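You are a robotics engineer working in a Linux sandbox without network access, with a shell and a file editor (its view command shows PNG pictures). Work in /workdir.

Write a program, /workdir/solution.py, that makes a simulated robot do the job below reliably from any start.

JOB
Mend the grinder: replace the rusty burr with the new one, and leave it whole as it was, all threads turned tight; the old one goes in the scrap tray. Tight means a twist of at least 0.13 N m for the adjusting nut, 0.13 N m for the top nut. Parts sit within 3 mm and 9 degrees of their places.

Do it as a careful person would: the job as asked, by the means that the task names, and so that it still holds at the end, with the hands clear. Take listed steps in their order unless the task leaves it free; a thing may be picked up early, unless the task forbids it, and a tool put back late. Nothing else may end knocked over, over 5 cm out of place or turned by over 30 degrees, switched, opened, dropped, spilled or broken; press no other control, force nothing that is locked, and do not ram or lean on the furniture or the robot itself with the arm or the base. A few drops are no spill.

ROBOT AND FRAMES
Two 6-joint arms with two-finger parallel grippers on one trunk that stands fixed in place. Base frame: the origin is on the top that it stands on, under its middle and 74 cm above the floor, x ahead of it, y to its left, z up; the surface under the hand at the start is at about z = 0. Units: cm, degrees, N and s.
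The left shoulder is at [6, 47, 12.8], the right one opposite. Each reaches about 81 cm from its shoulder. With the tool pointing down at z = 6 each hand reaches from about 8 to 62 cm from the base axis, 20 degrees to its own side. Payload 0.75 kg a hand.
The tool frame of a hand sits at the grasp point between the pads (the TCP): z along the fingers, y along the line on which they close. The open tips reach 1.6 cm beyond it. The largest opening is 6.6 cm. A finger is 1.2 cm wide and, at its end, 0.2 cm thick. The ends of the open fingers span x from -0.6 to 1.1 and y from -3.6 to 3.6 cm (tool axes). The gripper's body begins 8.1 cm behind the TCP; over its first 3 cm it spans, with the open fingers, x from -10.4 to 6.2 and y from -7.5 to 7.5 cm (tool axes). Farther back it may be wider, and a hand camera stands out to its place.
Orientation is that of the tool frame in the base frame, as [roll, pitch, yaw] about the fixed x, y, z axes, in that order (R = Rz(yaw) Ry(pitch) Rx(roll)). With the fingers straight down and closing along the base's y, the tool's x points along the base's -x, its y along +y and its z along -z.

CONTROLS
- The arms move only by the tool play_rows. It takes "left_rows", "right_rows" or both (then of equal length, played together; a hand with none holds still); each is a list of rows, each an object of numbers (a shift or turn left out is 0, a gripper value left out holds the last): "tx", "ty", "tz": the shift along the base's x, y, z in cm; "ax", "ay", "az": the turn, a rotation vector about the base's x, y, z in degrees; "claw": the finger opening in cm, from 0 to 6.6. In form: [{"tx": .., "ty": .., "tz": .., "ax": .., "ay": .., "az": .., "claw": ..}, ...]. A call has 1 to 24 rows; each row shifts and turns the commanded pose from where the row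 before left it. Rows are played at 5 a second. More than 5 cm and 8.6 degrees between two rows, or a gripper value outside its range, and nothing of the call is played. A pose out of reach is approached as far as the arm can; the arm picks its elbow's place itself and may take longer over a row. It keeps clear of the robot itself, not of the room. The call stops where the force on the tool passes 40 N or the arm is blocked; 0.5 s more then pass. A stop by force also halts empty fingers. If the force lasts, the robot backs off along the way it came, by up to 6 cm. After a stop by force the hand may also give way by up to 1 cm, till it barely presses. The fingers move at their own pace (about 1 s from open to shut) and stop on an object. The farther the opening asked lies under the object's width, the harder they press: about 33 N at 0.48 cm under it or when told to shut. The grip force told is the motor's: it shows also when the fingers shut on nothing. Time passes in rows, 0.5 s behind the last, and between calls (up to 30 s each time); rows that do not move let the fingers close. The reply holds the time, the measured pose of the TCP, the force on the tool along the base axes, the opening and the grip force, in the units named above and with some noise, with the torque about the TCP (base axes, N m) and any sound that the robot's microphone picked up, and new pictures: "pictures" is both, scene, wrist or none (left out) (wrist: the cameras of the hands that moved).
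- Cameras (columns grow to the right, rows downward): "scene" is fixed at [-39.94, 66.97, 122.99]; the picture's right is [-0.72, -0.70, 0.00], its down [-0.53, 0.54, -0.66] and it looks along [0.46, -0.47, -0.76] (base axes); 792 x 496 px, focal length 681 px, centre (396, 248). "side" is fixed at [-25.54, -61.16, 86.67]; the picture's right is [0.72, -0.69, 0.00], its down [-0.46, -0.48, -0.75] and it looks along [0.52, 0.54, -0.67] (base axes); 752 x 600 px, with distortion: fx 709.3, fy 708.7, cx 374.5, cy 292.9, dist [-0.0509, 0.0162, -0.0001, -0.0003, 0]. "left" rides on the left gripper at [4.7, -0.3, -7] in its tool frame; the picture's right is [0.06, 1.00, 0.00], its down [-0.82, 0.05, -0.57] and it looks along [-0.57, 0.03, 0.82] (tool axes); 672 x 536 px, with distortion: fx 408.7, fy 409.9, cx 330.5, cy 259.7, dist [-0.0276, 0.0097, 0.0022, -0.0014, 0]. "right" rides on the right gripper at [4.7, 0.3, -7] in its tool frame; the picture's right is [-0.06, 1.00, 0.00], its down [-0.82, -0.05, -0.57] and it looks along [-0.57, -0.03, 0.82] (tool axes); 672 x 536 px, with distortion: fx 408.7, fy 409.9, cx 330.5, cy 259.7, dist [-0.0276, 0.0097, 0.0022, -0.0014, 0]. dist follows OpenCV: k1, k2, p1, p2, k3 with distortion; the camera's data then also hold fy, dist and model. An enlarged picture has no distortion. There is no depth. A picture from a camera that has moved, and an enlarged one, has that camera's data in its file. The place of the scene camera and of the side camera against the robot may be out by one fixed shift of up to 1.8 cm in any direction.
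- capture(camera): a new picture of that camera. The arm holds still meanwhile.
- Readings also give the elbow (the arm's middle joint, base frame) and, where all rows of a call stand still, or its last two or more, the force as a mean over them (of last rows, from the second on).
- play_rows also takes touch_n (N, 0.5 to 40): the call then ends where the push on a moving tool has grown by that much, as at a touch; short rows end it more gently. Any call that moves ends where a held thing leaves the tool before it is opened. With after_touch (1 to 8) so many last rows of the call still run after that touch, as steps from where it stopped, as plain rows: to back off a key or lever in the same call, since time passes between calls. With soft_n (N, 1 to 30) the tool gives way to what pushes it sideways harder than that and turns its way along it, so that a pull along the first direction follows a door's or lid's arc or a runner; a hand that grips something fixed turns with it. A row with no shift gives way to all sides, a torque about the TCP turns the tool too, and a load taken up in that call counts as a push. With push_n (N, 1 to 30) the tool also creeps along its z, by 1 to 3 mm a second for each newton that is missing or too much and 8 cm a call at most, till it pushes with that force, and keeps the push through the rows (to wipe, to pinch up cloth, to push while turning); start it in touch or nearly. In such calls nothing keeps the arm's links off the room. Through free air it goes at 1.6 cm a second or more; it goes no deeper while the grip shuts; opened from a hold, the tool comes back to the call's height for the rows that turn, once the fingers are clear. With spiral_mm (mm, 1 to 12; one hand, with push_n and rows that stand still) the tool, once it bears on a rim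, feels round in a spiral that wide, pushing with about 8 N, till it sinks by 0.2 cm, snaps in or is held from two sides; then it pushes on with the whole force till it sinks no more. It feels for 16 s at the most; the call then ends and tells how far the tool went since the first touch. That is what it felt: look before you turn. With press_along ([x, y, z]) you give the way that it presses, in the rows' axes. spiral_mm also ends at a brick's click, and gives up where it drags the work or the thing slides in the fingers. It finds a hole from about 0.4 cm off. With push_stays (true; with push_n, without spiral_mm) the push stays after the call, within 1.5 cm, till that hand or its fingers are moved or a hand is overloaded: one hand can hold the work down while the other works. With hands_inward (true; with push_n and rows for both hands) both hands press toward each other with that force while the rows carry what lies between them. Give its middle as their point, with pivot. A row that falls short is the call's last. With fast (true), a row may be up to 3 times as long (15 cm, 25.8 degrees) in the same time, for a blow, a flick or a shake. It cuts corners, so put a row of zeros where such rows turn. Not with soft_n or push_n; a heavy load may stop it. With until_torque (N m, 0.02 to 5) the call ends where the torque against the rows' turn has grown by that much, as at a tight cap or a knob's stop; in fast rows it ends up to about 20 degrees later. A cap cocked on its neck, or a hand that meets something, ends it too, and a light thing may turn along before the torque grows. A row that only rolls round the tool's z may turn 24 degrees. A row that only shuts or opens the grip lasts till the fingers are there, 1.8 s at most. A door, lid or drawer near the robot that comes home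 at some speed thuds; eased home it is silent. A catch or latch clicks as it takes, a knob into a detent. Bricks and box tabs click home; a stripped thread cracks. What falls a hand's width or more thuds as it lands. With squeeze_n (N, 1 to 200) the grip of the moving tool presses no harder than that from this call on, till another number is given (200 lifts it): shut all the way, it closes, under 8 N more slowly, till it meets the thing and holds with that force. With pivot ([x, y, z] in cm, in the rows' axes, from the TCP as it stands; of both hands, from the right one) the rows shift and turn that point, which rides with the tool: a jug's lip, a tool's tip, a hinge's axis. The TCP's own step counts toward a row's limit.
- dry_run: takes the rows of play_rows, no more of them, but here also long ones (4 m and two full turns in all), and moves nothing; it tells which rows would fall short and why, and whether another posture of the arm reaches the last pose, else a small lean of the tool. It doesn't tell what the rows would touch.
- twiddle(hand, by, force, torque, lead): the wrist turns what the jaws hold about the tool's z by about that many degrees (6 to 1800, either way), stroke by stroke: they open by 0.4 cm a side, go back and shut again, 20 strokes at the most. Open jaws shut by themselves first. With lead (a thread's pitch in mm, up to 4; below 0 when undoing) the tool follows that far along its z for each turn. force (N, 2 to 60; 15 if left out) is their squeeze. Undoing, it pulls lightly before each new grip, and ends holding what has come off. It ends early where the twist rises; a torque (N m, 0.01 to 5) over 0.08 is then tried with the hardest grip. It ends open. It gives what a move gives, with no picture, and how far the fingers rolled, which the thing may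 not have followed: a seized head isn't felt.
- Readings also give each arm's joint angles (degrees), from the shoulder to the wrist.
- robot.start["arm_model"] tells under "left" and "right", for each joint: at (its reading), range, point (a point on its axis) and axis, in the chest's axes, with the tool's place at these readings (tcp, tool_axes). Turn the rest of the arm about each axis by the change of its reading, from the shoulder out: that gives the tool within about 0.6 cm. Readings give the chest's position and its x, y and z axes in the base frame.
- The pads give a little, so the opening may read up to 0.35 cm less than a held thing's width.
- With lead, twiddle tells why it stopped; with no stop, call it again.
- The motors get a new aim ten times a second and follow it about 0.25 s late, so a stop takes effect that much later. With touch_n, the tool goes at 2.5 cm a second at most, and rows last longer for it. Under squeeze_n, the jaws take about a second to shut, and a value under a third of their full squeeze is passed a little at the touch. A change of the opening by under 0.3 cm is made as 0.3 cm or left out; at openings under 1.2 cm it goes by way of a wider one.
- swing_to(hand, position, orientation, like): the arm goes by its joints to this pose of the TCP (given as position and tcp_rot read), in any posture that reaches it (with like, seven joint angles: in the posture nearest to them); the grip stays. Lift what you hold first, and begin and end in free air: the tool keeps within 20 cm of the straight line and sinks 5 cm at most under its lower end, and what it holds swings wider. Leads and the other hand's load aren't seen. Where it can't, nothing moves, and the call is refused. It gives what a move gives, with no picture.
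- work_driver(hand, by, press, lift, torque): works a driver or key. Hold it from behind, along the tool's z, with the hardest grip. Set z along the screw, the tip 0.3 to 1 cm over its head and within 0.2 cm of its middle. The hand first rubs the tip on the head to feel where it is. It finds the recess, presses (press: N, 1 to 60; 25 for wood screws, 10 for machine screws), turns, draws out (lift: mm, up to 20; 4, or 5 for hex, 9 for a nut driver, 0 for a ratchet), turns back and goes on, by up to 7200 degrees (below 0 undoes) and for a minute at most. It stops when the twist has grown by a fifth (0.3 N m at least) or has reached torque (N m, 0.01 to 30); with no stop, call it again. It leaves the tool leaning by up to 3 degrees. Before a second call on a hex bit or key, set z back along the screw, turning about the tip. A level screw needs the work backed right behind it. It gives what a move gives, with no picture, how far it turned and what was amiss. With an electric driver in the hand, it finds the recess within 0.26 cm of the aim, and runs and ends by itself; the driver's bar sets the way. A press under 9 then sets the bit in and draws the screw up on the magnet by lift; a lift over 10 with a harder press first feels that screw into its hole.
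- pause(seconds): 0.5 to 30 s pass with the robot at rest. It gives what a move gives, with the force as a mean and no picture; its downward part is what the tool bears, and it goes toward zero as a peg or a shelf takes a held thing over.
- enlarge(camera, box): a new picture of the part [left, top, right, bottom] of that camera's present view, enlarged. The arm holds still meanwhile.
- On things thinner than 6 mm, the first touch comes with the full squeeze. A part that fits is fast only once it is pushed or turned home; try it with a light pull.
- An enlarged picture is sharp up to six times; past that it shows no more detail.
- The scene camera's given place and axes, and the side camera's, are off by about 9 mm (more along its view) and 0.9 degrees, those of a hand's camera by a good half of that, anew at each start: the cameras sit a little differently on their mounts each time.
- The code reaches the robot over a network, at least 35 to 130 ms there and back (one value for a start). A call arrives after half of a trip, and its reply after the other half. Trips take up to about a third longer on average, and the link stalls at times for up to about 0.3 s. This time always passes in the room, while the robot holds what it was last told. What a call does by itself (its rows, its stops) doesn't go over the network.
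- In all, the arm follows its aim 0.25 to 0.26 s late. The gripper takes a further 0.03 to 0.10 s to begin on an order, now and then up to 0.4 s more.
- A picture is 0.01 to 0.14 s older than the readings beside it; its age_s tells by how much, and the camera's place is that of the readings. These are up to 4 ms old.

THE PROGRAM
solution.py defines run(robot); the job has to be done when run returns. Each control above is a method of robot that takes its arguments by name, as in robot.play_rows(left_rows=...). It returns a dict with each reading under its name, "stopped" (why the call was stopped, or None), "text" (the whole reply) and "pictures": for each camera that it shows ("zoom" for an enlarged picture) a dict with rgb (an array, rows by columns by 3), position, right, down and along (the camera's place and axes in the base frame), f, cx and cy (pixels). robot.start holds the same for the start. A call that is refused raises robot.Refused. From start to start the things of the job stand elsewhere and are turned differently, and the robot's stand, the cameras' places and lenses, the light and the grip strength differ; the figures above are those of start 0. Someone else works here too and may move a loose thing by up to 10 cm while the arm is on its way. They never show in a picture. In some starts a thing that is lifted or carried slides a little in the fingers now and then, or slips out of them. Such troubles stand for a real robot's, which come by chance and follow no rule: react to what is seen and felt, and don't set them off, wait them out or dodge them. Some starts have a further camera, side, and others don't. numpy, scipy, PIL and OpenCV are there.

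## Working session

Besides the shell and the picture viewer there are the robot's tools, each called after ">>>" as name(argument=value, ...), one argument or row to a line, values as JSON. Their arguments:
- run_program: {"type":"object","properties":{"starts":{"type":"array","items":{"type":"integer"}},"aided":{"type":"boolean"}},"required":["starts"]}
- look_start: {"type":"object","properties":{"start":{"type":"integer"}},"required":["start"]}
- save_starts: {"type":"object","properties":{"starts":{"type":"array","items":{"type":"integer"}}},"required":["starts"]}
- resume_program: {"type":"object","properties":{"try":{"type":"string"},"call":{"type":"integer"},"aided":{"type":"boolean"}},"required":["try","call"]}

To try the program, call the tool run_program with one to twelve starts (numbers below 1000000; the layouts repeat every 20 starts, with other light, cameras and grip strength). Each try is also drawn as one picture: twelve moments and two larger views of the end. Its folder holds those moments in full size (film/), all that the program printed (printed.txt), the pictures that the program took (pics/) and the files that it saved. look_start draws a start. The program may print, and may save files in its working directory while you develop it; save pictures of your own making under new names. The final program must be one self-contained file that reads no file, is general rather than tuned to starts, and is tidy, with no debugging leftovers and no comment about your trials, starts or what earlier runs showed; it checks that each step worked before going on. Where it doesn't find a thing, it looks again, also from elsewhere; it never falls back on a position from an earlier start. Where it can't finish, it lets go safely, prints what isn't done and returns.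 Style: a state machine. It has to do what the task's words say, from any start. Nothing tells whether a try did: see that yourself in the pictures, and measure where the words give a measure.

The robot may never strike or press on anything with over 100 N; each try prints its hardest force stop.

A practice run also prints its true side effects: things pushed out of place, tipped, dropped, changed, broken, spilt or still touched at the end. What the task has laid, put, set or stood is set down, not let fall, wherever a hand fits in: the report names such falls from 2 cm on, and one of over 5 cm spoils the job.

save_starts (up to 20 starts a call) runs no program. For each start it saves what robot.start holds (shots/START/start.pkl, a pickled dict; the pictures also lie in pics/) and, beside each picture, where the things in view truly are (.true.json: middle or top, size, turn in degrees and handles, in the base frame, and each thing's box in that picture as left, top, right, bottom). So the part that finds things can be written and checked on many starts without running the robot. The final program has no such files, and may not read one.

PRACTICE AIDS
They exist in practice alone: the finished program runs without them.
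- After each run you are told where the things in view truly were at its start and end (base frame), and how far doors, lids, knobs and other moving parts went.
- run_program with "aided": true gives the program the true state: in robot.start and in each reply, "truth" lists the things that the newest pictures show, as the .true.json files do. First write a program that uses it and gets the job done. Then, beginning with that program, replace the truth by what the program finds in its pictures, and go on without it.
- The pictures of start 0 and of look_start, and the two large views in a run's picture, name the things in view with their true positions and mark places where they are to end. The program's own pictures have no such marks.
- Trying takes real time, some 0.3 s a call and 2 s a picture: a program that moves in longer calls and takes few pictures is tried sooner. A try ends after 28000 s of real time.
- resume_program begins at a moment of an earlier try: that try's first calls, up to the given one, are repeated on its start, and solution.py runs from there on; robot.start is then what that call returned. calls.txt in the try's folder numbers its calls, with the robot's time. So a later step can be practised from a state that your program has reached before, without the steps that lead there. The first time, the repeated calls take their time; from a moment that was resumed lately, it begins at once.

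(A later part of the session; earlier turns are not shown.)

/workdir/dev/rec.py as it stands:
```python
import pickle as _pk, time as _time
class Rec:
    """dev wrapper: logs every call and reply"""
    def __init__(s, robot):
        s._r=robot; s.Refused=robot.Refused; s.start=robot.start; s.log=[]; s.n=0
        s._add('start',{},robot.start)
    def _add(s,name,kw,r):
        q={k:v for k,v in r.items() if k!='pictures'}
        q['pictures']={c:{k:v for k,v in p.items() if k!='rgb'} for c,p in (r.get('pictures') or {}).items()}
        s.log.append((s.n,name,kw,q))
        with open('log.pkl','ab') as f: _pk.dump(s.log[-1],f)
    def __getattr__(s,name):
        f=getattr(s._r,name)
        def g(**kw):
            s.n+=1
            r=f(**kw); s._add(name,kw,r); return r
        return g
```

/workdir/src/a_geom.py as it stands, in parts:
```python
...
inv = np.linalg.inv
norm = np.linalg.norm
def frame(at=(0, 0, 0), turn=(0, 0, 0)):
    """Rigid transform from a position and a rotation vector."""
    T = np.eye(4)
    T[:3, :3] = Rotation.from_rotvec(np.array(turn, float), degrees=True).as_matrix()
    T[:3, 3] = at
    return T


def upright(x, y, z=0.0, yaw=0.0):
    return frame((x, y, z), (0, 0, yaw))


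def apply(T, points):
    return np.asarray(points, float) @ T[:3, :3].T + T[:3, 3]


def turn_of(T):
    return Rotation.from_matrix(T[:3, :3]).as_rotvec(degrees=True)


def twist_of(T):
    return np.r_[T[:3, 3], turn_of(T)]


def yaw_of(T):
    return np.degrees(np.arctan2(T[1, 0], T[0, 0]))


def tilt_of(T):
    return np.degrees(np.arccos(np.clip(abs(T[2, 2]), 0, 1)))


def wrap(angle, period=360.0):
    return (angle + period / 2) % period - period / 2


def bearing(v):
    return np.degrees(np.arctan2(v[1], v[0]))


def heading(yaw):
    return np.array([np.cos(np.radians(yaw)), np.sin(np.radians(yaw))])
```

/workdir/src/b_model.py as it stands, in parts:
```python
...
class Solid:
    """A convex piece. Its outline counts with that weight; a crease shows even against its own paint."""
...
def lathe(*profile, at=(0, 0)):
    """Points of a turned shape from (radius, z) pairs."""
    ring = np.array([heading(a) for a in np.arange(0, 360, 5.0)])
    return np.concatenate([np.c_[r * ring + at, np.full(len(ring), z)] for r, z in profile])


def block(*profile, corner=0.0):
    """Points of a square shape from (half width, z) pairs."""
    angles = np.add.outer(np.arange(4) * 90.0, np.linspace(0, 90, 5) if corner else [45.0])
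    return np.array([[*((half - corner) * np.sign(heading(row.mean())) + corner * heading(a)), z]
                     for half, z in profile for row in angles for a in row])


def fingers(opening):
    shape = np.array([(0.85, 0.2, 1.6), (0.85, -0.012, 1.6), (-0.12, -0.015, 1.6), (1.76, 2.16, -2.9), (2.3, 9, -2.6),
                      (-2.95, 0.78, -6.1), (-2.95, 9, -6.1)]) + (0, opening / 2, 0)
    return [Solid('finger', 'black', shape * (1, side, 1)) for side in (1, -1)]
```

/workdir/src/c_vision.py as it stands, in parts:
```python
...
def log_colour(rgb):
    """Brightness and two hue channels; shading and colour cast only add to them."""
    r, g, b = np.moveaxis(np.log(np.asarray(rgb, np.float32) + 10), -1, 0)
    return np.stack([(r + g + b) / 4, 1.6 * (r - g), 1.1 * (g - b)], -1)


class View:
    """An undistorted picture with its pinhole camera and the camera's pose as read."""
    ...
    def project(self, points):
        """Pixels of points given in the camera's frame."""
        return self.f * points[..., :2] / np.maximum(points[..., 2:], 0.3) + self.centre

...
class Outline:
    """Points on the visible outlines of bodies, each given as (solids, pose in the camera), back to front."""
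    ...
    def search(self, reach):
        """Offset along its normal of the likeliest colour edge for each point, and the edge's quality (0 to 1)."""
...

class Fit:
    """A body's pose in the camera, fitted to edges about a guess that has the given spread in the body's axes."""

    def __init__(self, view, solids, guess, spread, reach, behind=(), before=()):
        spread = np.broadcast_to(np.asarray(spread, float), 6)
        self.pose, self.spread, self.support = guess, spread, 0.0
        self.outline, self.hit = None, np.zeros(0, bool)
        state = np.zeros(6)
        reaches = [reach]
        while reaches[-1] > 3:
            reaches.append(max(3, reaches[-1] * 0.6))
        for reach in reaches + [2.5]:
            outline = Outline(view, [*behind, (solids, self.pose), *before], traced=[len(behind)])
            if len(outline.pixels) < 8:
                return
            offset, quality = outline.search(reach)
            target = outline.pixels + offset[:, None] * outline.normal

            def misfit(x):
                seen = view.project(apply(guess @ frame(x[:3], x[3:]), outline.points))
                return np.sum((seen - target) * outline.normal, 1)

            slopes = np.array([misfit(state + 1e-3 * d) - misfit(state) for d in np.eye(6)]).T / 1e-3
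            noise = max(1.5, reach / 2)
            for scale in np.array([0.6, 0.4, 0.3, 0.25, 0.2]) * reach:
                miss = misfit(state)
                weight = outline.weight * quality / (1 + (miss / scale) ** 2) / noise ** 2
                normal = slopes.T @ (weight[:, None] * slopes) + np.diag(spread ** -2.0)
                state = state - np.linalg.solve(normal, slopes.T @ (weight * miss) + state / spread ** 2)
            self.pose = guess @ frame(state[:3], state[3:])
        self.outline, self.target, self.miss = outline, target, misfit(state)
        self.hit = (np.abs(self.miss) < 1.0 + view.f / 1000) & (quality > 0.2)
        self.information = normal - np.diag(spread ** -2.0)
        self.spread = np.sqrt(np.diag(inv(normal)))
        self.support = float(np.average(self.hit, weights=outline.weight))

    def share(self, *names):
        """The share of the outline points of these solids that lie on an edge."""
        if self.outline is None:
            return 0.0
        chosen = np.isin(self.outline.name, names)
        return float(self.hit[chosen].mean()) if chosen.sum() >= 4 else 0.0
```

```bash
cd /workdir
python3 - <<'E'
s=open('/workdir/src/c_vision.py').read()
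a=s.index('class Fit:'); b=s.index('    def share(')
s=s[:a]+'''class Fit:
    """A body's pose in the camera, fitted to edges about a guess with that covariance in the body's axes."""

    def __init__(self, view, solids, guess, covariance, reach, behind=(), before=()):
        prior = inv(covariance)
        self.view, self.pose, self.support = view, guess, 0.0
        self.outline, self.hit = None, np.zeros(0, bool)
        state = np.zeros(6)
        reaches = [reach]
        while reaches[-1] > 3:
            reaches.append(max(3, reaches[-1] * 0.6))
        for reach in reaches + [2.5]:
            outline = Outline(view, [*behind, (solids, self.pose), *before], traced=[len(behind)])
            if len(outline.pixels) < 8:
                return
            offset, quality = outline.search(reach)
            target = outline.pixels + offset[:, None] * outline.normal

            def misfit(x):
                seen = view.project(apply(guess @ frame(x[:3], x[3:]), outline.points))
                return np.sum((seen - target) * outline.normal, 1)

            slopes = jacobian(misfit, state)
            noise = max(1.5, reach / 2)
            for scale in np.array([0.6, 0.4, 0.3, 0.25, 0.2]) * reach:
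                miss = misfit(state)
                weight = outline.weight * quality / (1 + (miss / scale) ** 2) / noise ** 2
                information = slopes.T @ (weight[:, None] * slopes)
                state = state - np.linalg.solve(information + prior, slopes.T @ (weight * miss) + prior @ state)
            self.pose = guess @ frame(state[:3], state[3:])
        self.outline, self.information = outline, information
        self.hit = (np.abs(misfit(state)) < 1.0 + view.f / 1000) & (quality > 0.2)
        self.spread = np.sqrt(np.diag(inv(information + prior)))
        self.support = float(np.average(self.hit, weights=outline.weight))

'''+s[b:]
open('/workdir/src/c_vision.py','w').write(s)
s=open('/workdir/src/a_geom.py').read()
s+='''def spread(*sigmas):
    return np.diag(np.square(np.array(sigmas, float)))


def jacobian(function, x):
    here = function(x)
    return np.array([function(x + 1e-3 * d) - here for d in np.eye(len(x))]).T / 1e-3


def shifted(T, by):
    return frame(by) @ T


'''
open('/workdir/src/a_geom.py','w').write(s)
E
cat >> src/b_model.py <<'E'
BODY = [Solid('foot', 'wood', block((6.705, 0.1), (6.705, 1.0), corner=0.25)),
        Solid('box', 'wood', block((5.75, 0.9), (5.75, 6.6)), 0),
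        Solid('plate', 'wood', block((6.355, 6.82), (6.355, 7.36), corner=0.25)),
        Solid('throat', 'iron', lathe((3, 7.4), (4.8, 10)), 0),
        Solid('hopper', 'iron', lathe((5.005, 10), (5.005, 10.8)))]
SHAPES = {
    'burr': [Solid('burr', 'steel', lathe((1.75, 0), (1.2, 3.6)))],
    'cover': [Solid('cover', 'red', lathe((5, 0.5), (5, 0.8), (3.9, 1.66), (3, 2.2))),
              Solid('boss', 'red', lathe((1.25, 2.3), (1.25, 3.7)), 0)],
    'adjusting nut': [Solid('adjusting nut', 'brass', lathe((2.09, 0), (2.09, 1.1)))],
    'collar': [Solid('collar', 'blue', lathe((1.4, 0), (1.4, 0.9)))],
    'crank': [Solid('hub', 'iron', lathe((1.3, 0), (1.3, 1.4))),
              Solid('arm', 'iron', np.r_[lathe((1, 0.3), at=(1.8, 0.3)), lathe((0.8, 0.6), at=(3.5, 0.6))], 0),
              Solid('arm', 'iron', np.r_[lathe((1, 0.3), at=(3.5, 0.3)), lathe((1.2, 0.6), at=(8.5, 0))], 0),
              Solid('knob', 'wood', lathe((1.27, 2.16), (1.27, 3.32), (0.8, 3.73), at=(8.51, 0)))],
    'top nut': [Solid('top nut', 'brass', lathe((1.25, 0), (1.25, 1.23), (0.9, 1.77), (0.35, 1.98)))]}
SEAT = {'burr': 7.5, 'cover': 10.3, 'adjusting nut': 14.0, 'collar': 15.1, 'crank': 16.0, 'top nut': 17.4}


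def placed(solids, T):
    return [Solid(s.name, s.paint, apply(T, s.points), s.weight, s.crease) for s in solids]


def grinder_shape(stack):
    return BODY + [s for name in stack for s in placed(SHAPES[name], upright(0, 0, SEAT[name]))]


E
cat > src/d_arm.py <<'E'
# ---------------------------------------------------------------- an arm

JOINTS = [0, 1, 3, 4, 5, 6]
BAND = np.array([0.2, 0.6, 0.3, 0.3, 0.25, 0.25])       # how far a joint trails its aim before it moves
LEAVE = np.array([0.03, 0.05, 0.05, 0.5, 0.4, 0.4])     # joint errors not worth chasing


def pointing_down(at, yaw, lean=0.0):
    """Tool pose with the camera looking toward the yaw; a lean swings the fingertips that way."""
    return upright(*at, yaw) @ frame(turn=(0, 180 - lean, 0))


def facing(tool):
    return bearing(-tool[:2, 0])


class Arm:
    """Moves one arm in true coordinates, allowing for its joints' offsets and friction."""

    def __init__(self, robot, side):
        self.robot, self.side = robot, side
        model, chest = robot.start['arm_model'][side], np.array(robot.start['chest position'], float)
        chest = np.round(chest, 1)
        axes = np.array(model['axis'], float)[JOINTS]
        self.axes = axes / norm(axes, axis=1)[:, None]
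        self.points = np.array(model['point'], float)[JOINTS] + chest
        self.zero = np.array(model['at'], float)[JOINTS]
        self.limits = np.array(model['range'], float)[JOINTS]
        self.shoulder = self.points[1]
        u, _, v = np.linalg.svd(np.array(model['tool_axes'], float).T)
        self.tip = np.eye(4)
        self.tip[:3, :3], self.tip[:3, 3] = u @ v, model['tcp'] + chest
        self.offsets, self.slack = np.zeros(6), np.zeros(6)
        self.note(robot.start)
        self.mount = inv(self.read) @ View(robot.start['pictures'][side]).read

    def forward(self, q, slopes=False):
        T, lines = np.eye(4), []
        for axis, point, angle in zip(self.axes, self.points, q - self.zero):
            lines.append((apply(T, point), T[:3, :3] @ axis))
            T = T @ frame(point, axis * angle) @ frame(-point)
        T = T @ self.tip
        if slopes:
            return T, np.array([np.r_[np.radians(np.cross(a, T[:3, 3] - p)), a] for p, a in lines]).T
        return T

    def solve(self, T, q, free=slice(0, 6), rounds=30):
        q = np.array(q, float)
        for _ in range(rounds):
            now, slopes = self.forward(q, True)
            miss = np.r_[T[:3, 3] - now[:3, 3], turn_of(T @ inv(now))][free]
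            if norm(miss) < 1e-3:
                break
            slopes = slopes[free, free]
            step = slopes.T @ np.linalg.solve(slopes @ slopes.T + 1e-5 * np.eye(len(miss)), miss)
            q[free] += step * min(1, 20 / np.abs(step).max())
        return q

    def note(self, reply):
        """Takes over the readings of a reply."""
        side = self.side
        self.read = frame(reply[side + '_position'])
        self.read[:3, :3] = Rotation.from_euler('xyz', reply[side + '_tcp_rot'], degrees=True).as_matrix()
        self.q = self.solve(self.read, np.array(reply[side + '_joint angles'])[JOINTS], rounds=2)
        self.force = np.array(reply[side + '_wrist_force'])
        self.moment = np.array(reply[side + '_moment'])
        self.opening = reply[side + '_opening']
        self.reply = reply
        return reply

    @property
    def pose(self):
        return self.forward(self.q + self.offsets)

    @property
    def camera(self):
        return self.pose @ self.mount

    def outward(self, at):
        return bearing(np.asarray(at)[:2] - self.shoulder[:2])

    def roll(self, tool):
        return wrap(facing(tool) - self.outward(tool[:3, 3]))

    def play(self, postures, **options):
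        """Aims the joints at these angles in turn, starting from the present aim."""
        aim = self.q + self.slack
        start, before, rows = self.q, self.forward(aim), []
        for aim in postures:
            after = self.forward(aim)
            step = np.r_[after[:3, 3] - before[:3, 3], turn_of(after @ inv(before))]
            parts = int(max(norm(step[:3]) / 4.5, norm(step[3:]) / 8.4)) + 1
            rows += [dict(zip(('tx', 'ty', 'tz', 'ax', 'ay', 'az'), (step / parts).tolist()))] * parts
            before = after
        stopped = None
        while rows and not stopped:
            stopped = self.note(self.robot.play_rows(**{self.side + '_rows': rows[:24]}, **options))['stopped']
            rows = rows[24:]
        moved = self.q - start
        self.slack = np.clip(aim - self.q, -BAND, BAND)
        self.slack = np.where(np.abs(moved) > 2 * BAND, 0.5 * (self.slack + BAND * np.sign(moved)), self.slack)
        if stopped:
            self.slack = np.zeros(6)
        return stopped

    def glide(self, target, pace=2.5, **options):
        """A straight move of that many cm a row; the wrist rolls the way that its limits allow."""
        start = self.pose
        shift, roll = target[:3, 3] - start[:3, 3], self.roll(target) - self.roll(start)
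        leans = [turn_of(inv(pointing_down(T[:3, 3], facing(T))) @ T) for T in (start, target)]
        count = int(max(norm(shift) / pace, abs(roll) / 7, norm(leans[1] - leans[0]) / 5)) + 1
        q, postures = self.q + self.offsets, []
        slack = self.slack
        for t in np.linspace(0, 1, count + 1)[1:]:
            at = start[:3, 3] + t * shift
            tool = pointing_down(at, self.outward(at) + self.roll(start) + t * roll)
            following = self.solve(tool @ frame(turn=leans[0] + t * (leans[1] - leans[0])), q)
            slack = np.clip(slack + 5 * (following - q), -BAND, BAND)
            q = following
            postures.append(q - self.offsets + slack)
        return self.play(postures, **options)

    def nudge(self, target, rows=1, **options):
        """A short move in which each joint is first taken across its friction band."""
        now = self.q + self.offsets
        goal = self.solve(target, now)
        goal[3:] = np.where(np.abs(goal - now) < LEAVE, now, goal)[3:]
        step = self.solve(target, goal, slice(0, 3)) - now
        moving = np.abs(step) > np.minimum(LEAVE, 0.05)
        slack = np.where(moving, BAND * np.sign(step), 0.5 * self.slack)
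        return self.play([self.q + slack + moving * step * t for t in np.linspace(0, 1, rows + 1)[1:]], **options)

    def miss(self, target):
        """How far the tool is from the target: sideways, in height, and turned."""
        pose = self.pose
        shift = pose[:3, 3] - target[:3, 3]
        return norm(shift[:2]), abs(shift[2]), norm(turn_of(inv(pose) @ target))

    def settle(self, target, sideways=0.05, height=0.12, tries=12):
        for _ in range(tries):
            if np.all(np.array(self.miss(target)) < (sideways, height, 0.9)):
                return True
            self.nudge(target)
        return False

    def creep(self, target, step=0.5, **options):
        """A straight move in short steps, each corrected by the readings."""
        rise = target[2, 3] - self.pose[2, 3]
        count = int(abs(rise) / step) + 1
        for left in range(count - 1, -1, -1):
            stopped = self.nudge(shifted(target, (0, 0, -rise * left / count)), rows=2, **options)
            if stopped:
                return stopped
        return None

    def grip(self, opening, **options):
        self.note(self.robot.play_rows(**{self.side + '_rows': [{'claw': float(opening)}]}, **options))
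        return self.opening

    def look(self, box=None):
        if box is None:
            return View(self.robot.capture(camera=self.side)['pictures'][self.side])
        return View(self.robot.enlarge(camera=self.side, box=[int(b) for b in box])['pictures']['zoom'])

    def hand(self):
        """The fingers as a body in the hand's camera."""
        return fingers(self.opening), inv(self.mount)


E
cat > src/e_calib.py <<'E'
# ---------------------------------------------------------------- calibration

class Calibration:
    """Kalman filter over both arms' joint offsets and camera mounts and the grinder's place."""

    def __init__(self, arms):
        self.arms = arms
        self.mounts = [arm.mount for arm in arms]
        self.state = np.zeros(27)
        self.covariance = spread(*[1.2, 1.5, 2, 2.5, 2.5, 3, 0.05, 0.05, 0.06, 0.15, 0.15, 0.15] * 2, 2, 2, 10)
        self.postures = [arm.q for arm in arms]

    @property
    def grinder(self):
        return upright(*self.state[24:26], 0, self.state[26])

    def place_grinder(self, pose, sigma):
        self.state[24:] = *pose[:2, 3], yaw_of(pose)
        self.covariance[24:], self.covariance[:, 24:] = 0, 0
        self.loosen(sigma, 4 * sigma)

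    def loosen(self, shift, turn):
        """The grinder may have been moved by about that much."""
        self.covariance[24:, 24:] += spread(shift, shift, turn)

    def set_mount(self, arm, mount):
        self.mounts[self.arms.index(arm)] = arm.mount = mount

    def camera(self, arm, state):
        k = self.arms.index(arm)
        own = state[12 * k:12 * k + 12]
        return arm.forward(arm.q + own[:6]) @ self.mounts[k] @ frame(own[6:9], own[9:])

    def expected(self, arm, state):
        return inv(self.camera(arm, state)) @ upright(*state[24:26], 0, state[26])

    def predict(self, arm):
        """The grinder's pose in the arm's camera, and its covariance."""
        k = self.arms.index(arm)
        travel = np.minimum(np.abs(arm.q - self.postures[k]) / 30, 1)
        self.covariance[12 * k:12 * k + 6, 12 * k:12 * k + 6] += np.diag(0.03 ** 2 + 0.08 ** 2 * travel)
        self.postures[k] = arm.q
        pose = self.expected(arm, self.state)
        slopes = jacobian(lambda x: twist_of(inv(pose) @ self.expected(arm, x)), self.state)
        return pose, slopes @ self.covariance @ slopes.T

    def update(self, arm, fit):
        weight = inv(np.eye(6) + fit.information @ spread(0.01, 0.01, 0.02, 0.05, 0.05, 0.1)) @ fit.information
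        prior, state = inv(self.covariance), self.state.copy()

        def misfit(x):
            return twist_of(inv(fit.pose) @ self.expected(arm, x))

        for _ in range(2):
            slopes = jacobian(misfit, state)
            normal = prior + slopes.T @ weight @ slopes
            state -= np.linalg.solve(normal, prior @ (state - self.state) + slopes.T @ weight @ misfit(state))
        self.state, self.covariance = state, inv(normal)
        for k, each in enumerate(self.arms):
            own = state[12 * k:12 * k + 12]
            each.offsets, each.mount = own[:6], self.mounts[k] @ frame(own[6:9], own[9:])


E
cat > dev/base2.py <<'E'
np.set_printoptions(precision=2,suppress=True,linewidth=170)
def truth(r): return {t['name']:t for t in r.get('truth',[])}
def show(A,t=''):
    P=A.pose; print(t,'t',A.reply['time'],'p',P[:3,3],'face %.1f tilt %.1f'%(facing(P),tilt_of(P)),'F',A.force,'M',A.moment,'w',A.opening,A.reply[A.side+'_grip_force'],A.reply['stopped'] or '')
def extra(r):
    return ' | '.join(l for l in r['text'].split('\n') if not l.startswith(('left_','right_','chest','time','left joints','right joints')))
def coarse(v,m,P,before=(),R=70):
    o=Outline(v,[(m,P),*before],traced=[]); c=log_colour(cv2.GaussianBlur(v.rgb,(0,0),2))
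    red=np.clip((c[...,1]/1.6-c[...,2]/1.1-.15)/.3,0,1); brass=np.clip((c[...,2]-.7)/.3,0,1)
    sc=0
    for paint,im in(('red',red),('brass',brass)):
        t=np.isin(o.layers,[k+1 for k,(b,s) in enumerate(o.solids) if s.paint==paint]).astype(np.float32)
        sc=sc+cv2.matchTemplate(cv2.copyMakeBorder(im.astype(np.float32)-.4,R,R,R,R,cv2.BORDER_CONSTANT,value=0),t,cv2.TM_CCORR)
    j,i=np.unravel_index(sc.argmax(),sc.shape); q=apply(P,[0,0,14]); u=v.project(q)
    a=np.r_[(u-v.centre)/v.f,1]; b=np.r_[(u+[i-R,j-R]-v.centre)/v.f,1]; a/=norm(a); b/=norm(b)
    return frame(turn=np.degrees(np.cross(a,b)))@P
def calib_mount(A,cal):
    v=A.look(); m=fingers(A.opening)
    f=Fit(v,m,inv(A.mount),spread(.4,.4,.4,.3,.3,.3),40); print('mount',f.support,twist_of(inv(f.pose)@inv(A.mount)),f.spread); cal.set_mount(A,inv(f.pose))
def sight(A,cal,stack,box=None,first=False,before=()):
    v=A.look(box); P,C=cal.predict(A); m=grinder_shape(stack); bf=[*before,A.hand()]
    P0=coarse(v,m,P,bf) if first else P
    f=Fit(v,m,P0,4*C+spread(.1,.1,.1,.3,.3,.3),16 if first else 6,before=bf); cal.update(A,f)
    print('sight %.2f'%f.support,len(f.hit),twist_of(inv(P@frame((0,0,15)))@f.pose@frame((0,0,15))),cal.state[24:],A.offsets); return f
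def setup(robot,side):
    arms=[Arm(robot,'left'),Arm(robot,'right')]; A=arms[side=='right']; cal=Calibration(arms)
    c=truth(robot.start)['top nut']; cal.place_grinder(upright(*c['centre'][:2],0,c['yaw']),.1); c=np.array(c['centre'][:2])
    stack=list(SEAT)[1:]; o=A.outward(c)
    for k,(roll,back,z) in enumerate(((0,7,28),(-70,5,25),(70,5,25))):
        A.glide(pointing_down([*(c-back*heading(o+roll)),z],o+roll))
        if not k: calib_mount(A,cal)
        sight(A,cal,stack,first=not k)
    return A,cal,stack
def save_state(**kw): _pk.dump(kw,open('state.pkl','wb'))
E
cat > dev/e4.py <<'E'
def run(robot):
    robot=Rec(robot)
    A,cal,stack=setup(robot,'left'); c=cal.grinder[:2,3]; o=A.outward(c)
    A.grip(3.8)
    A.glide(pointing_down([*c,22],o)); sight(A,cal,stack); c=cal.grinder[:2,3]
    rng=np.random.default_rng(1)
    for i in range(8):
        T=pointing_down([*(c+rng.normal(size=2)*.3),22+rng.normal()*.3],o); n=robot.n; ok=A.settle(T); print('settle',ok,robot.n-n,np.array(A.miss(T)))
    T=pointing_down([*c,22],o); A.settle(T); sight(A,cal,stack); c=cal.grinder[:2,3]
    T=pointing_down([*c,19.25],o); A.creep(T); print(np.array(A.miss(T))); A.settle(T); show(A,'down'); sight(A,cal,stack)
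    A.grip(0); show(A,'shut'); A.look()
    r=A.note(robot.twiddle(hand='left',by=-1800,force=30,lead=-2)); show(A,'tw'); print(extra(r),[k for k in r if k[:4] not in('left','righ')]); A.look()
    print(truth(robot.capture(camera='scene')))
E
cat src/[a-e]_*.py dev/rec.py dev/base2.py dev/e4.py > solution.py
```

```text
(no output)
```

>>> run_program(
  starts=[3],
  aided=true,
)

```text
start 3: the program ran to its end; ended at 131 s after 56 calls; force stops 0; side effects: none; picture: runs/007_start3/film.png
truly, at the start (base frame, cm): grinder middle [27.2, 11.2, 9.3], turned -105.0 degrees; burr middle [12.9, -10.0, 1.8], turned -121.0 degrees; hopper cover middle [27.5, 11.1, 12.2], turned -105.0 degrees; locking collar middle [27.5, 11.1, 15.5], turned -105.0 degrees; grinder crank middle [26.4, 7.0, 17.9], turned -105.0 degrees; adjusting nut middle [27.5, 11.1, 14.6], turned -105.0 degrees; top nut middle [27.5, 11.1, 18.4], turned -105.0 degrees; boxmill scrap top [30.6, -9.0, 0.4], turned -120.0 degrees; leaflet middle [53.7, 23.5, 13.3], turned -108.0 degrees; scrap tray middle [30.6, -9.0, 1.1], turned -120.0 degrees
truly, at the end (base frame, cm): grinder middle [27.2, 11.2, 9.3], turned -105.0 degrees; burr middle [12.9, -10.0, 1.8], turned -121.0 degrees; hopper cover middle [27.5, 11.1, 12.2], turned -105.0 degrees; locking collar middle [27.5, 11.1, 15.6], turned -104.0 degrees; grinder crank middle [26.2, 7.0, 17.8], turned -106.0 degrees; adjusting nut middle [27.5, 11.1, 14.6], turned -105.0 degrees; top nut middle [27.5, 11.1, 18.5], turned 99.0 degrees; boxmill scrap top [30.6, -9.0, 0.4], turned -120.0 degrees; scrap tray middle [30.6, -9.0, 1.1], turned -120.0 degrees; leaflet middle [53.7, 23.5, 13.3], turned -108.0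 degrees
.83 329 [ 0.02  0.03 -0.06 -0.02 -0.08 -0.1 ] [  27.42   11.15 -104.65] [-1.38  0.46 -0.47  1.68  2.36  3.68]
settle True 3 [0.04 0.01 0.21]
settle True 5 [0.04 0.03 0.22]
settle True 2 [0.04 0.02 0.28]
settle True 2 [0.03 0.04 0.25]
settle True 3 [0.04 0.08 0.53]
settle True 4 [0.03 0.01 0.74]
settle True 5 [0.03 0.01 0.2 ]
settle True 6 [0.05 0.05 0.63]
sight 0.83 320 [-0.04  0.04 -0.04  0.09  0.09  0.07] [  27.42   11.15 -104.6 ] [-1.35  0.44 -0.49  1.74  2.37  3.71]
[0.05 0.02 0.51]
down t 47.2 p [27.45 11.12 19.19] face -59.2 tilt 0.3 F [ 1.  -1.5 -0.7] M [-0.09 -0.01  0.02] w 3.81 0.0 
sight 0.84 358 [ 0.05 -0.04  0.04  0.12  0.1  -0.02] [  27.41   11.15 -104.58] [-1.42  0.45 -0.45  1.78  2.36  3.69]
shut t 48.5 p [27.35 11.09 19.15] face -59.5 tilt 0.2 F [ 3.2 -4.4 -0.2] M [-0.05  0.07  0.02] w 2.35 29.7 
tw t 130.9 p [27.37 11.15 19.5 ] face 31.7 tilt 0.3 F [-1.6  3.2 -1.6] M [-0.09 -0.11  0.02] w 5.68 0.0 
fingers rolled: -596.0 | strokes: 8 ['stopped', 'text', 'time', 'chest position', 'chest axes', 'fingers rolled', 'strokes', 'truth', 'pictures']
{'grinder': {'name': 'grinder', 'centre': [27.2, 11.2, 9.3], 'size': [13.6, 14.2, 18.6], 'yaw': -105.0, 'tilt': 0, 'foot_top_z': [0.0, 18.6]}, 'burr': {'name': 'burr', 'centre': [12.9, -10.0, 1.8], 'size': [3.5, 3.5, 3.6], 'yaw': -121.0, 'tilt': 0, 'foot_top_z': [0.0, 3.6]}, 'hopper cover': {'name': 'hopper cover', 'centre': [27.5, 11.1, 12.2], 'size': [10.0, 10.0, 3.7], 'yaw': -105.0, 'tilt': 0, 'foot_top_z': [10.3, 14.0]}, 'locking collar': {'name': 'locking collar', 'centre': [27.5, 11.1, 15.6], 'size': [2.8, 2.8, 0.9], 'yaw': -104.0, 'tilt': 0, 'foot_top_z': [15.1, 16.0]}, 'grinder crank': {'name': 'grinder crank', 'centre': [26.2, 7.0, 17.8], 'size': [11.1, 2.6, 3.9], 'yaw': -106.0, 'tilt': 3, 'foot_top_z':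 [15.5, 20.0]}, 'adjusting nut': {'name': 'adjusting nut', 'centre': [27.5, 11.1, 14.6], 'size': [4.2, 4.2, 1.1], 'yaw': -105.0, 'tilt': 0, 'foot_top_z': [14.0, 15.1]}, 'top nut': {'name': 'top nut', 'centre': [27.5, 11.1, 18.5], 'size': [2.5, 2.5, 2.0], 'yaw': 99.0, 'tilt': 0, 'foot_top_z': [17.5, 19.5]}, 'boxmill scrap': {'name': 'boxmill scrap', 'top': [30.6, -9.0, 0.4], 'size': [10.4, 10.4], 'yaw': -120.0}, 'scrap tray': {'name': 'scrap tray', 'centre': [30.6, -9.0, 1.1], 'size': [11.0, 11.0, 2.2], 'yaw': -120.0, 'tilt': 0, 'foot_top_z': [0.0, 2.2]}, 'leaflet': {'name': 'leaflet', 'centre': [53.7, 23.5, 13.3], 'size': [42.0, 19.3, 26.5], 'yaw': -108.0, 'tilt': 0, 'foot_top_z': [0.0, 26.5]}}
```

```bash
cd /workdir && ls -R src dev | head -60 && ls runs && wc -l src/*.py dev/*.py
```

```text
dev:
base0.py
base1.py
base2.py
e1.py
e2.py
e3.py
e4.py
fing.py
fing2.py
fric.py
fric2.py
gm.py
h.py
kin.py
ld.py
plot.py
poses.pkl
rec.py
shape.py
sheet.py

src:
a_geom.py
b_model.py
c_vision.py
d_arm.py
e_calib.py
002_start13
003_start3
004_start3
004_start5
005_start3
006_start3
006_start5
007_start3
   69 src/a_geom.py
   60 src/b_model.py
  166 src/c_vision.py
  169 src/d_arm.py
   63 src/e_calib.py
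   31 dev/base0.py
   40 dev/base1.py
   34 dev/base2.py
   26 dev/e1.py
   35 dev/e2.py
   17 dev/e3.py
   13 dev/e4.py
   26 dev/fing.py
   60 dev/fing2.py
   16 dev/fric.py
   20 dev/fric2.py
   48 dev/gm.py
   11 dev/h.py
   33 dev/kin.py
   27 dev/ld.py
   15 dev/plot.py
   17 dev/rec.py
   82 dev/shape.py
   10 dev/sheet.py
 1088 total
```

```bash
cd /workdir && cat src/a_geom.py src/b_model.py src/c_vision.py
```

```text
import numpy as np
import cv2
from scipy.ndimage import gaussian_filter1d, map_coordinates
from scipy.optimize import least_squares
from scipy.spatial.transform import Rotation

# ---------------------------------------------------------------- geometry (cm, degrees)

inv = np.linalg.inv
norm = np.linalg.norm


def frame(at=(0, 0, 0), turn=(0, 0, 0)):
    """Rigid transform from a position and a rotation vector."""
    T = np.eye(4)
    T[:3, :3] = Rotation.from_rotvec(np.array(turn, float), degrees=True).as_matrix()
    T[:3, 3] = at
    return T


def upright(x, y, z=0.0, yaw=0.0):
    return frame((x, y, z), (0, 0, yaw))


def apply(T, points):
    return np.asarray(points, float) @ T[:3, :3].T + T[:3, 3]


def turn_of(T):
    return Rotation.from_matrix(T[:3, :3]).as_rotvec(degrees=True)


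def twist_of(T):
    return np.r_[T[:3, 3], turn_of(T)]


def yaw_of(T):
    return np.degrees(np.arctan2(T[1, 0], T[0, 0]))


def tilt_of(T):
    return np.degrees(np.arccos(np.clip(abs(T[2, 2]), 0, 1)))


def wrap(angle, period=360.0):
    return (angle + period / 2) % period - period / 2


def bearing(v):
    return np.degrees(np.arctan2(v[1], v[0]))


def heading(yaw):
    return np.array([np.cos(np.radians(yaw)), np.sin(np.radians(yaw))])


def spread(*sigmas):
    return np.diag(np.square(np.array(sigmas, float)))


def jacobian(function, x):
    here = function(x)
    return np.array([function(x + 1e-3 * d) - here for d in np.eye(len(x))]).T / 1e-3


def shifted(T, by):
    return frame(by) @ T


# ---------------------------------------------------------------- shapes

PAINT = dict(table=(175, 163, 130), wood=(115, 70, 38), red=(150, 42, 34), iron=(48, 46, 46), brass=(135, 95, 20),
             blue=(72, 86, 84), steel=(140, 135, 120), rust=(105, 62, 36), green=(62, 98, 58), black=(24, 23, 20))


class Solid:
    """A convex piece. Its outline counts with that weight; a crease shows even against its own paint."""

    def __init__(self, name, paint, points, weight=1.0, crease=False):
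        self.name, self.paint, self.weight, self.crease = name, paint, weight, crease
        self.points = np.asarray(points, float)


def lathe(*profile, at=(0, 0)):
    """Points of a turned shape from (radius, z) pairs."""
    ring = np.array([heading(a) for a in np.arange(0, 360, 5.0)])
    return np.concatenate([np.c_[r * ring + at, np.full(len(ring), z)] for r, z in profile])


def block(*profile, corner=0.0):
    """Points of a square shape from (half width, z) pairs."""
    angles = np.add.outer(np.arange(4) * 90.0, np.linspace(0, 90, 5) if corner else [45.0])
    return np.array([[*((half - corner) * np.sign(heading(row.mean())) + corner * heading(a)), z]
                     for half, z in profile for row in angles for a in row])


def fingers(opening):
    shape = np.array([(0.85, 0.2, 1.6), (0.85, -0.012, 1.6), (-0.12, -0.015, 1.6), (1.76, 2.16, -2.9), (2.3, 9, -2.6),
                      (-2.95, 0.78, -6.1), (-2.95, 9, -6.1)]) + (0, opening / 2, 0)
    return [Solid('finger', 'black', shape * (1, side, 1)) for side in (1, -1)]


BODY = [Solid('foot', 'wood', block((6.705, 0.1), (6.705, 1.0), corner=0.25)),
        Solid('box', 'wood', block((5.75, 0.9), (5.75, 6.6)), 0),
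        Solid('plate', 'wood', block((6.355, 6.82), (6.355, 7.36), corner=0.25)),
        Solid('throat', 'iron', lathe((3, 7.4), (4.8, 10)), 0),
        Solid('hopper', 'iron', lathe((5.005, 10), (5.005, 10.8)))]
SHAPES = {
    'burr': [Solid('burr', 'steel', lathe((1.75, 0), (1.2, 3.6)))],
    'cover': [Solid('cover', 'red', lathe((5, 0.5), (5, 0.8), (3.9, 1.66), (3, 2.2))),
              Solid('boss', 'red', lathe((1.25, 2.3), (1.25, 3.7)), 0)],
    'adjusting nut': [Solid('adjusting nut', 'brass', lathe((2.09, 0), (2.09, 1.1)))],
    'collar': [Solid('collar', 'blue', lathe((1.4, 0), (1.4, 0.9)))],
    'crank': [Solid('hub', 'iron', lathe((1.3, 0), (1.3, 1.4))),
              Solid('arm', 'iron', np.r_[lathe((1, 0.3), at=(1.8, 0.3)), lathe((0.8, 0.6), at=(3.5, 0.6))], 0),
              Solid('arm', 'iron', np.r_[lathe((1, 0.3), at=(3.5, 0.3)), lathe((1.2, 0.6), at=(8.5, 0))], 0),
              Solid('knob', 'wood', lathe((1.27, 2.16), (1.27, 3.32), (0.8, 3.73), at=(8.51, 0)))],
    'top nut': [Solid('top nut', 'brass', lathe((1.25, 0), (1.25, 1.23), (0.9, 1.77), (0.35, 1.98)))]}
SEAT = {'burr': 7.5, 'cover': 10.3, 'adjusting nut': 14.0, 'collar': 15.1, 'crank': 16.0, 'top nut': 17.4}


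def placed(solids, T):
    return [Solid(s.name, s.paint, apply(T, s.points), s.weight, s.crease) for s in solids]


def grinder_shape(stack):
    return BODY + [s for name in stack for s in placed(SHAPES[name], upright(0, 0, SEAT[name]))]


# ---------------------------------------------------------------- outline tracking

def log_colour(rgb):
    """Brightness and two hue channels; shading and colour cast only add to them."""
    r, g, b = np.moveaxis(np.log(np.asarray(rgb, np.float32) + 10), -1, 0)
    return np.stack([(r + g + b) / 4, 1.6 * (r - g), 1.1 * (g - b)], -1)


class View:
    """An undistorted picture with its pinhole camera and the camera's pose as read."""

    def __init__(self, picture):
        rgb = np.ascontiguousarray(picture['rgb'])
        self.size = np.array(rgb.shape[1::-1])
        self.f = picture['f']
        self.centre = np.array([picture['cx'], picture['cy']]) - 0.5
        if 'dist' in picture:
            ideal = np.array([[self.f, 0, self.centre[0]], [0, self.f, self.centre[1]], [0, 0, 1]])
            real = ideal.copy()
            real[1, 1] = picture['fy']
            maps = cv2.initUndistortRectifyMap(real, np.array(picture['dist'], float), None, ideal,
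                                               rgb.shape[1::-1], cv2.CV_32FC1)
            rgb = cv2.remap(rgb, *maps, cv2.INTER_CUBIC, borderMode=cv2.BORDER_REPLICATE)
        self.rgb = rgb.astype(np.float32)
        u, _, v = np.linalg.svd(np.c_[picture['right'], picture['down'], picture['along']])
        self.read = np.eye(4)
        self.read[:3, :3] = u @ v
        self.read[:3, 3] = picture['position']

    def project(self, points):
        """Pixels of points given in the camera's frame."""
        return self.f * points[..., :2] / np.maximum(points[..., 2:], 0.3) + self.centre

    def inside(self, pixels, margin=0):
        return np.all((pixels >= margin) & (pixels <= self.size - 1 - margin), -1)

    def sample(self, pixels):
        p = pixels.astype(np.float32)
        return cv2.remap(self.rgb, p[..., 0], p[..., 1], cv2.INTER_LINEAR, borderMode=cv2.BORDER_REPLICATE)

    def on_level(self, camera, pixels, z):
        """Where the rays through the pixels meet the level z, for that camera pose."""
        p = np.asarray(pixels, float)
        rays = np.concatenate([(p - self.centre) / self.f, np.ones_like(p[..., :1])], -1) @ camera[:3, :3].T
        return camera[:3, 3] + rays * (z - camera[2, 3]) / np.minimum(rays[..., 2:], -1e-3)


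class Outline:
    """Points on the visible outlines of bodies, each given as (solids, pose in the camera), back to front."""

    def __init__(self, view, bodies, traced=None, spacing=5.0):
        solids = [(b, s) for b, (model, _) in enumerate(bodies) for s in model]
        layers = np.zeros(view.size[::-1], np.uint8)
        samples = []
        for k, (b, solid) in enumerate(solids):
            seen = apply(bodies[b][1], solid.points)
            pixels = view.project(seen)
            hull = cv2.convexHull(pixels.astype(np.float32), returnPoints=False)[:, 0]
            cv2.fillConvexPoly(layers, np.round(pixels[hull] * 8).astype(np.int32), k + 1, shift=3)
            if not solid.weight or (traced is not None and b not in traced):
                continue
            after = np.roll(hull, -1)
            along = pixels[after] - pixels[hull]
            length = norm(along, axis=1) + 1e-9
            ends = np.cumsum(length)
            arc = np.arange(spacing / 2, ends[-1], spacing)
            e = np.searchsorted(ends, arc)
            i, j, t = hull[e], after[e], 1 - (ends[e] - arc) / length[e]
            at = pixels[i] + t[:, None] * along[e]
            t = t * seen[i, 2] / (t * seen[i, 2] + (1 - t) * seen[j, 2])
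            points = solid.points[i] + t[:, None] * (solid.points[j] - solid.points[i])
            normal = np.c_[along[e, 1], -along[e, 0]] / length[e, None]
            samples.append(np.c_[np.full(len(e), k), points, at, normal, i, j, t][view.inside(at, 5)])
        rows = np.concatenate(samples) if samples else np.zeros((0, 11))
        own, at, normal = rows[:, 0].astype(int) + 1, rows[:, 4:6], rows[:, 6:8]

        def layer(offset):
            p = np.clip(np.round(at + offset * normal).astype(int), 0, view.size - 1)
            return layers[p[:, 1], p[:, 0]]

        paints = log_colour([PAINT['table']] + [PAINT[s.paint] for _, s in solids])
        step = paints[layer(2.5)] - paints[own]
        crease = np.array([False] + [s.crease for _, s in solids])[own]
        keep = (layer(-1.5) <= own) & (layer(-3.5) <= own) & (layer(2.5) < own) & (layer(4) < own)
        keep &= crease | (norm(step, axis=1) > 0.05)
        own, rows = own[keep] - 1, rows[keep]
        self.view, self.layers, self.solids, self.rows = view, layers, solids, rows
        self.points, self.pixels, self.normal, self.step = rows[:, 1:4], rows[:, 4:6], rows[:, 6:8], step[keep]
        self.body = np.array([b for b, _ in solids])[own]
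        self.weight = np.array([s.weight for _, s in solids], float)[own]
        self.name = np.array([s.name for _, s in solids])[own]

    def search(self, reach):
        """Offset along its normal of the likeliest colour edge for each point, and the edge's quality (0 to 1)."""
        count = len(self.pixels)
        if not count:
            return np.zeros(0), np.zeros(0)
        offsets = np.arange(-reach - 3, reach + 3.01, 0.5)
        line = self.pixels[:, None] + offsets[None, :, None] * self.normal[:, None]
        tangent = self.normal[:, None, ::-1] * [1, -1]
        profile = np.mean([self.view.sample(line + s * tangent) for s in (-2, -1, 0, 1, 2)], 0)
        slope = gaussian_filter1d(profile, 1.8, axis=1, order=1) * 2
        change = gaussian_filter1d(log_colour(profile), 1.8, axis=1, order=1) * 2
        strength = norm(change, axis=2)
        size = norm(self.step, axis=1)
        agree = np.einsum('nkc,nc->nk', change, self.step) / (strength * size[:, None] + 1e-6)
        trust = np.clip(size / 0.7, 0, 1)[:, None]
        strength *= 1 - trust + trust * np.clip(0.25 + agree, 0, 1)
        strength *= self.view.inside(line, 1)
        score = np.sqrt(strength) * np.exp(-0.5 * (offsets / (1.2 * reach)) ** 2)
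        peak = np.zeros(score.shape, bool)
        peak[:, 6:-6] = (strength[:, 6:-6] >= strength[:, 5:-7]) & (strength[:, 6:-6] > strength[:, 7:-5])
        best = np.clip(np.argmax(score * peak, 1), 6, len(offsets) - 7)
        n = np.arange(count)
        quality = np.clip((strength[n, best] - 0.012) / 0.04, 0, 1) * peak[n, best]
        window = best[:, None] + np.arange(-4, 5)
        ridge = np.einsum('nkc,nc->nk', slope[n[:, None], window], slope[n, best])
        top = 1 + np.argmax(ridge[:, 1:-1], 1)
        a, b, c = (ridge[n, top + d] for d in (-1, 0, 1))
        fine = np.clip(0.5 * (a - c) / np.minimum(a - 2 * b + c, -1e-6), -1, 1)
        return offsets[best + top - 4] + 0.5 * fine, quality


class Fit:
    """A body's pose in the camera, fitted to edges about a guess with that covariance in the body's axes."""

    def __init__(self, view, solids, guess, covariance, reach, behind=(), before=()):
        prior = inv(covariance)
        self.view, self.pose, self.support = view, guess, 0.0
        self.outline, self.hit = None, np.zeros(0, bool)
        state = np.zeros(6)
        reaches = [reach]
        while reaches[-1] > 3:
            reaches.append(max(3, reaches[-1] * 0.6))
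        for reach in reaches + [2.5]:
            outline = Outline(view, [*behind, (solids, self.pose), *before], traced=[len(behind)])
            if len(outline.pixels) < 8:
                return
            offset, quality = outline.search(reach)
            target = outline.pixels + offset[:, None] * outline.normal

            def misfit(x):
                seen = view.project(apply(guess @ frame(x[:3], x[3:]), outline.points))
                return np.sum((seen - target) * outline.normal, 1)

            slopes = jacobian(misfit, state)
            noise = max(1.5, reach / 2)
            for scale in np.array([0.6, 0.4, 0.3, 0.25, 0.2]) * reach:
                miss = misfit(state)
                weight = outline.weight * quality / (1 + (miss / scale) ** 2) / noise ** 2
                information = slopes.T @ (weight[:, None] * slopes)
                state = state - np.linalg.solve(information + prior, slopes.T @ (weight * miss) + prior @ state)
            self.pose = guess @ frame(state[:3], state[3:])
        self.outline, self.information = outline, information
        self.hit = (np.abs(misfit(state)) < 1.0 + view.f / 1000) & (quality > 0.2)
        self.spread = np.sqrt(np.diag(inv(information + prior)))
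        self.support = float(np.average(self.hit, weights=outline.weight))

    def share(self, *names):
        """The share of the outline points of these solids that lie on an edge."""
        if self.outline is None:
            return 0.0
        chosen = np.isin(self.outline.name, names)
        return float(self.hit[chosen].mean()) if chosen.sum() >= 4 else 0.0
```

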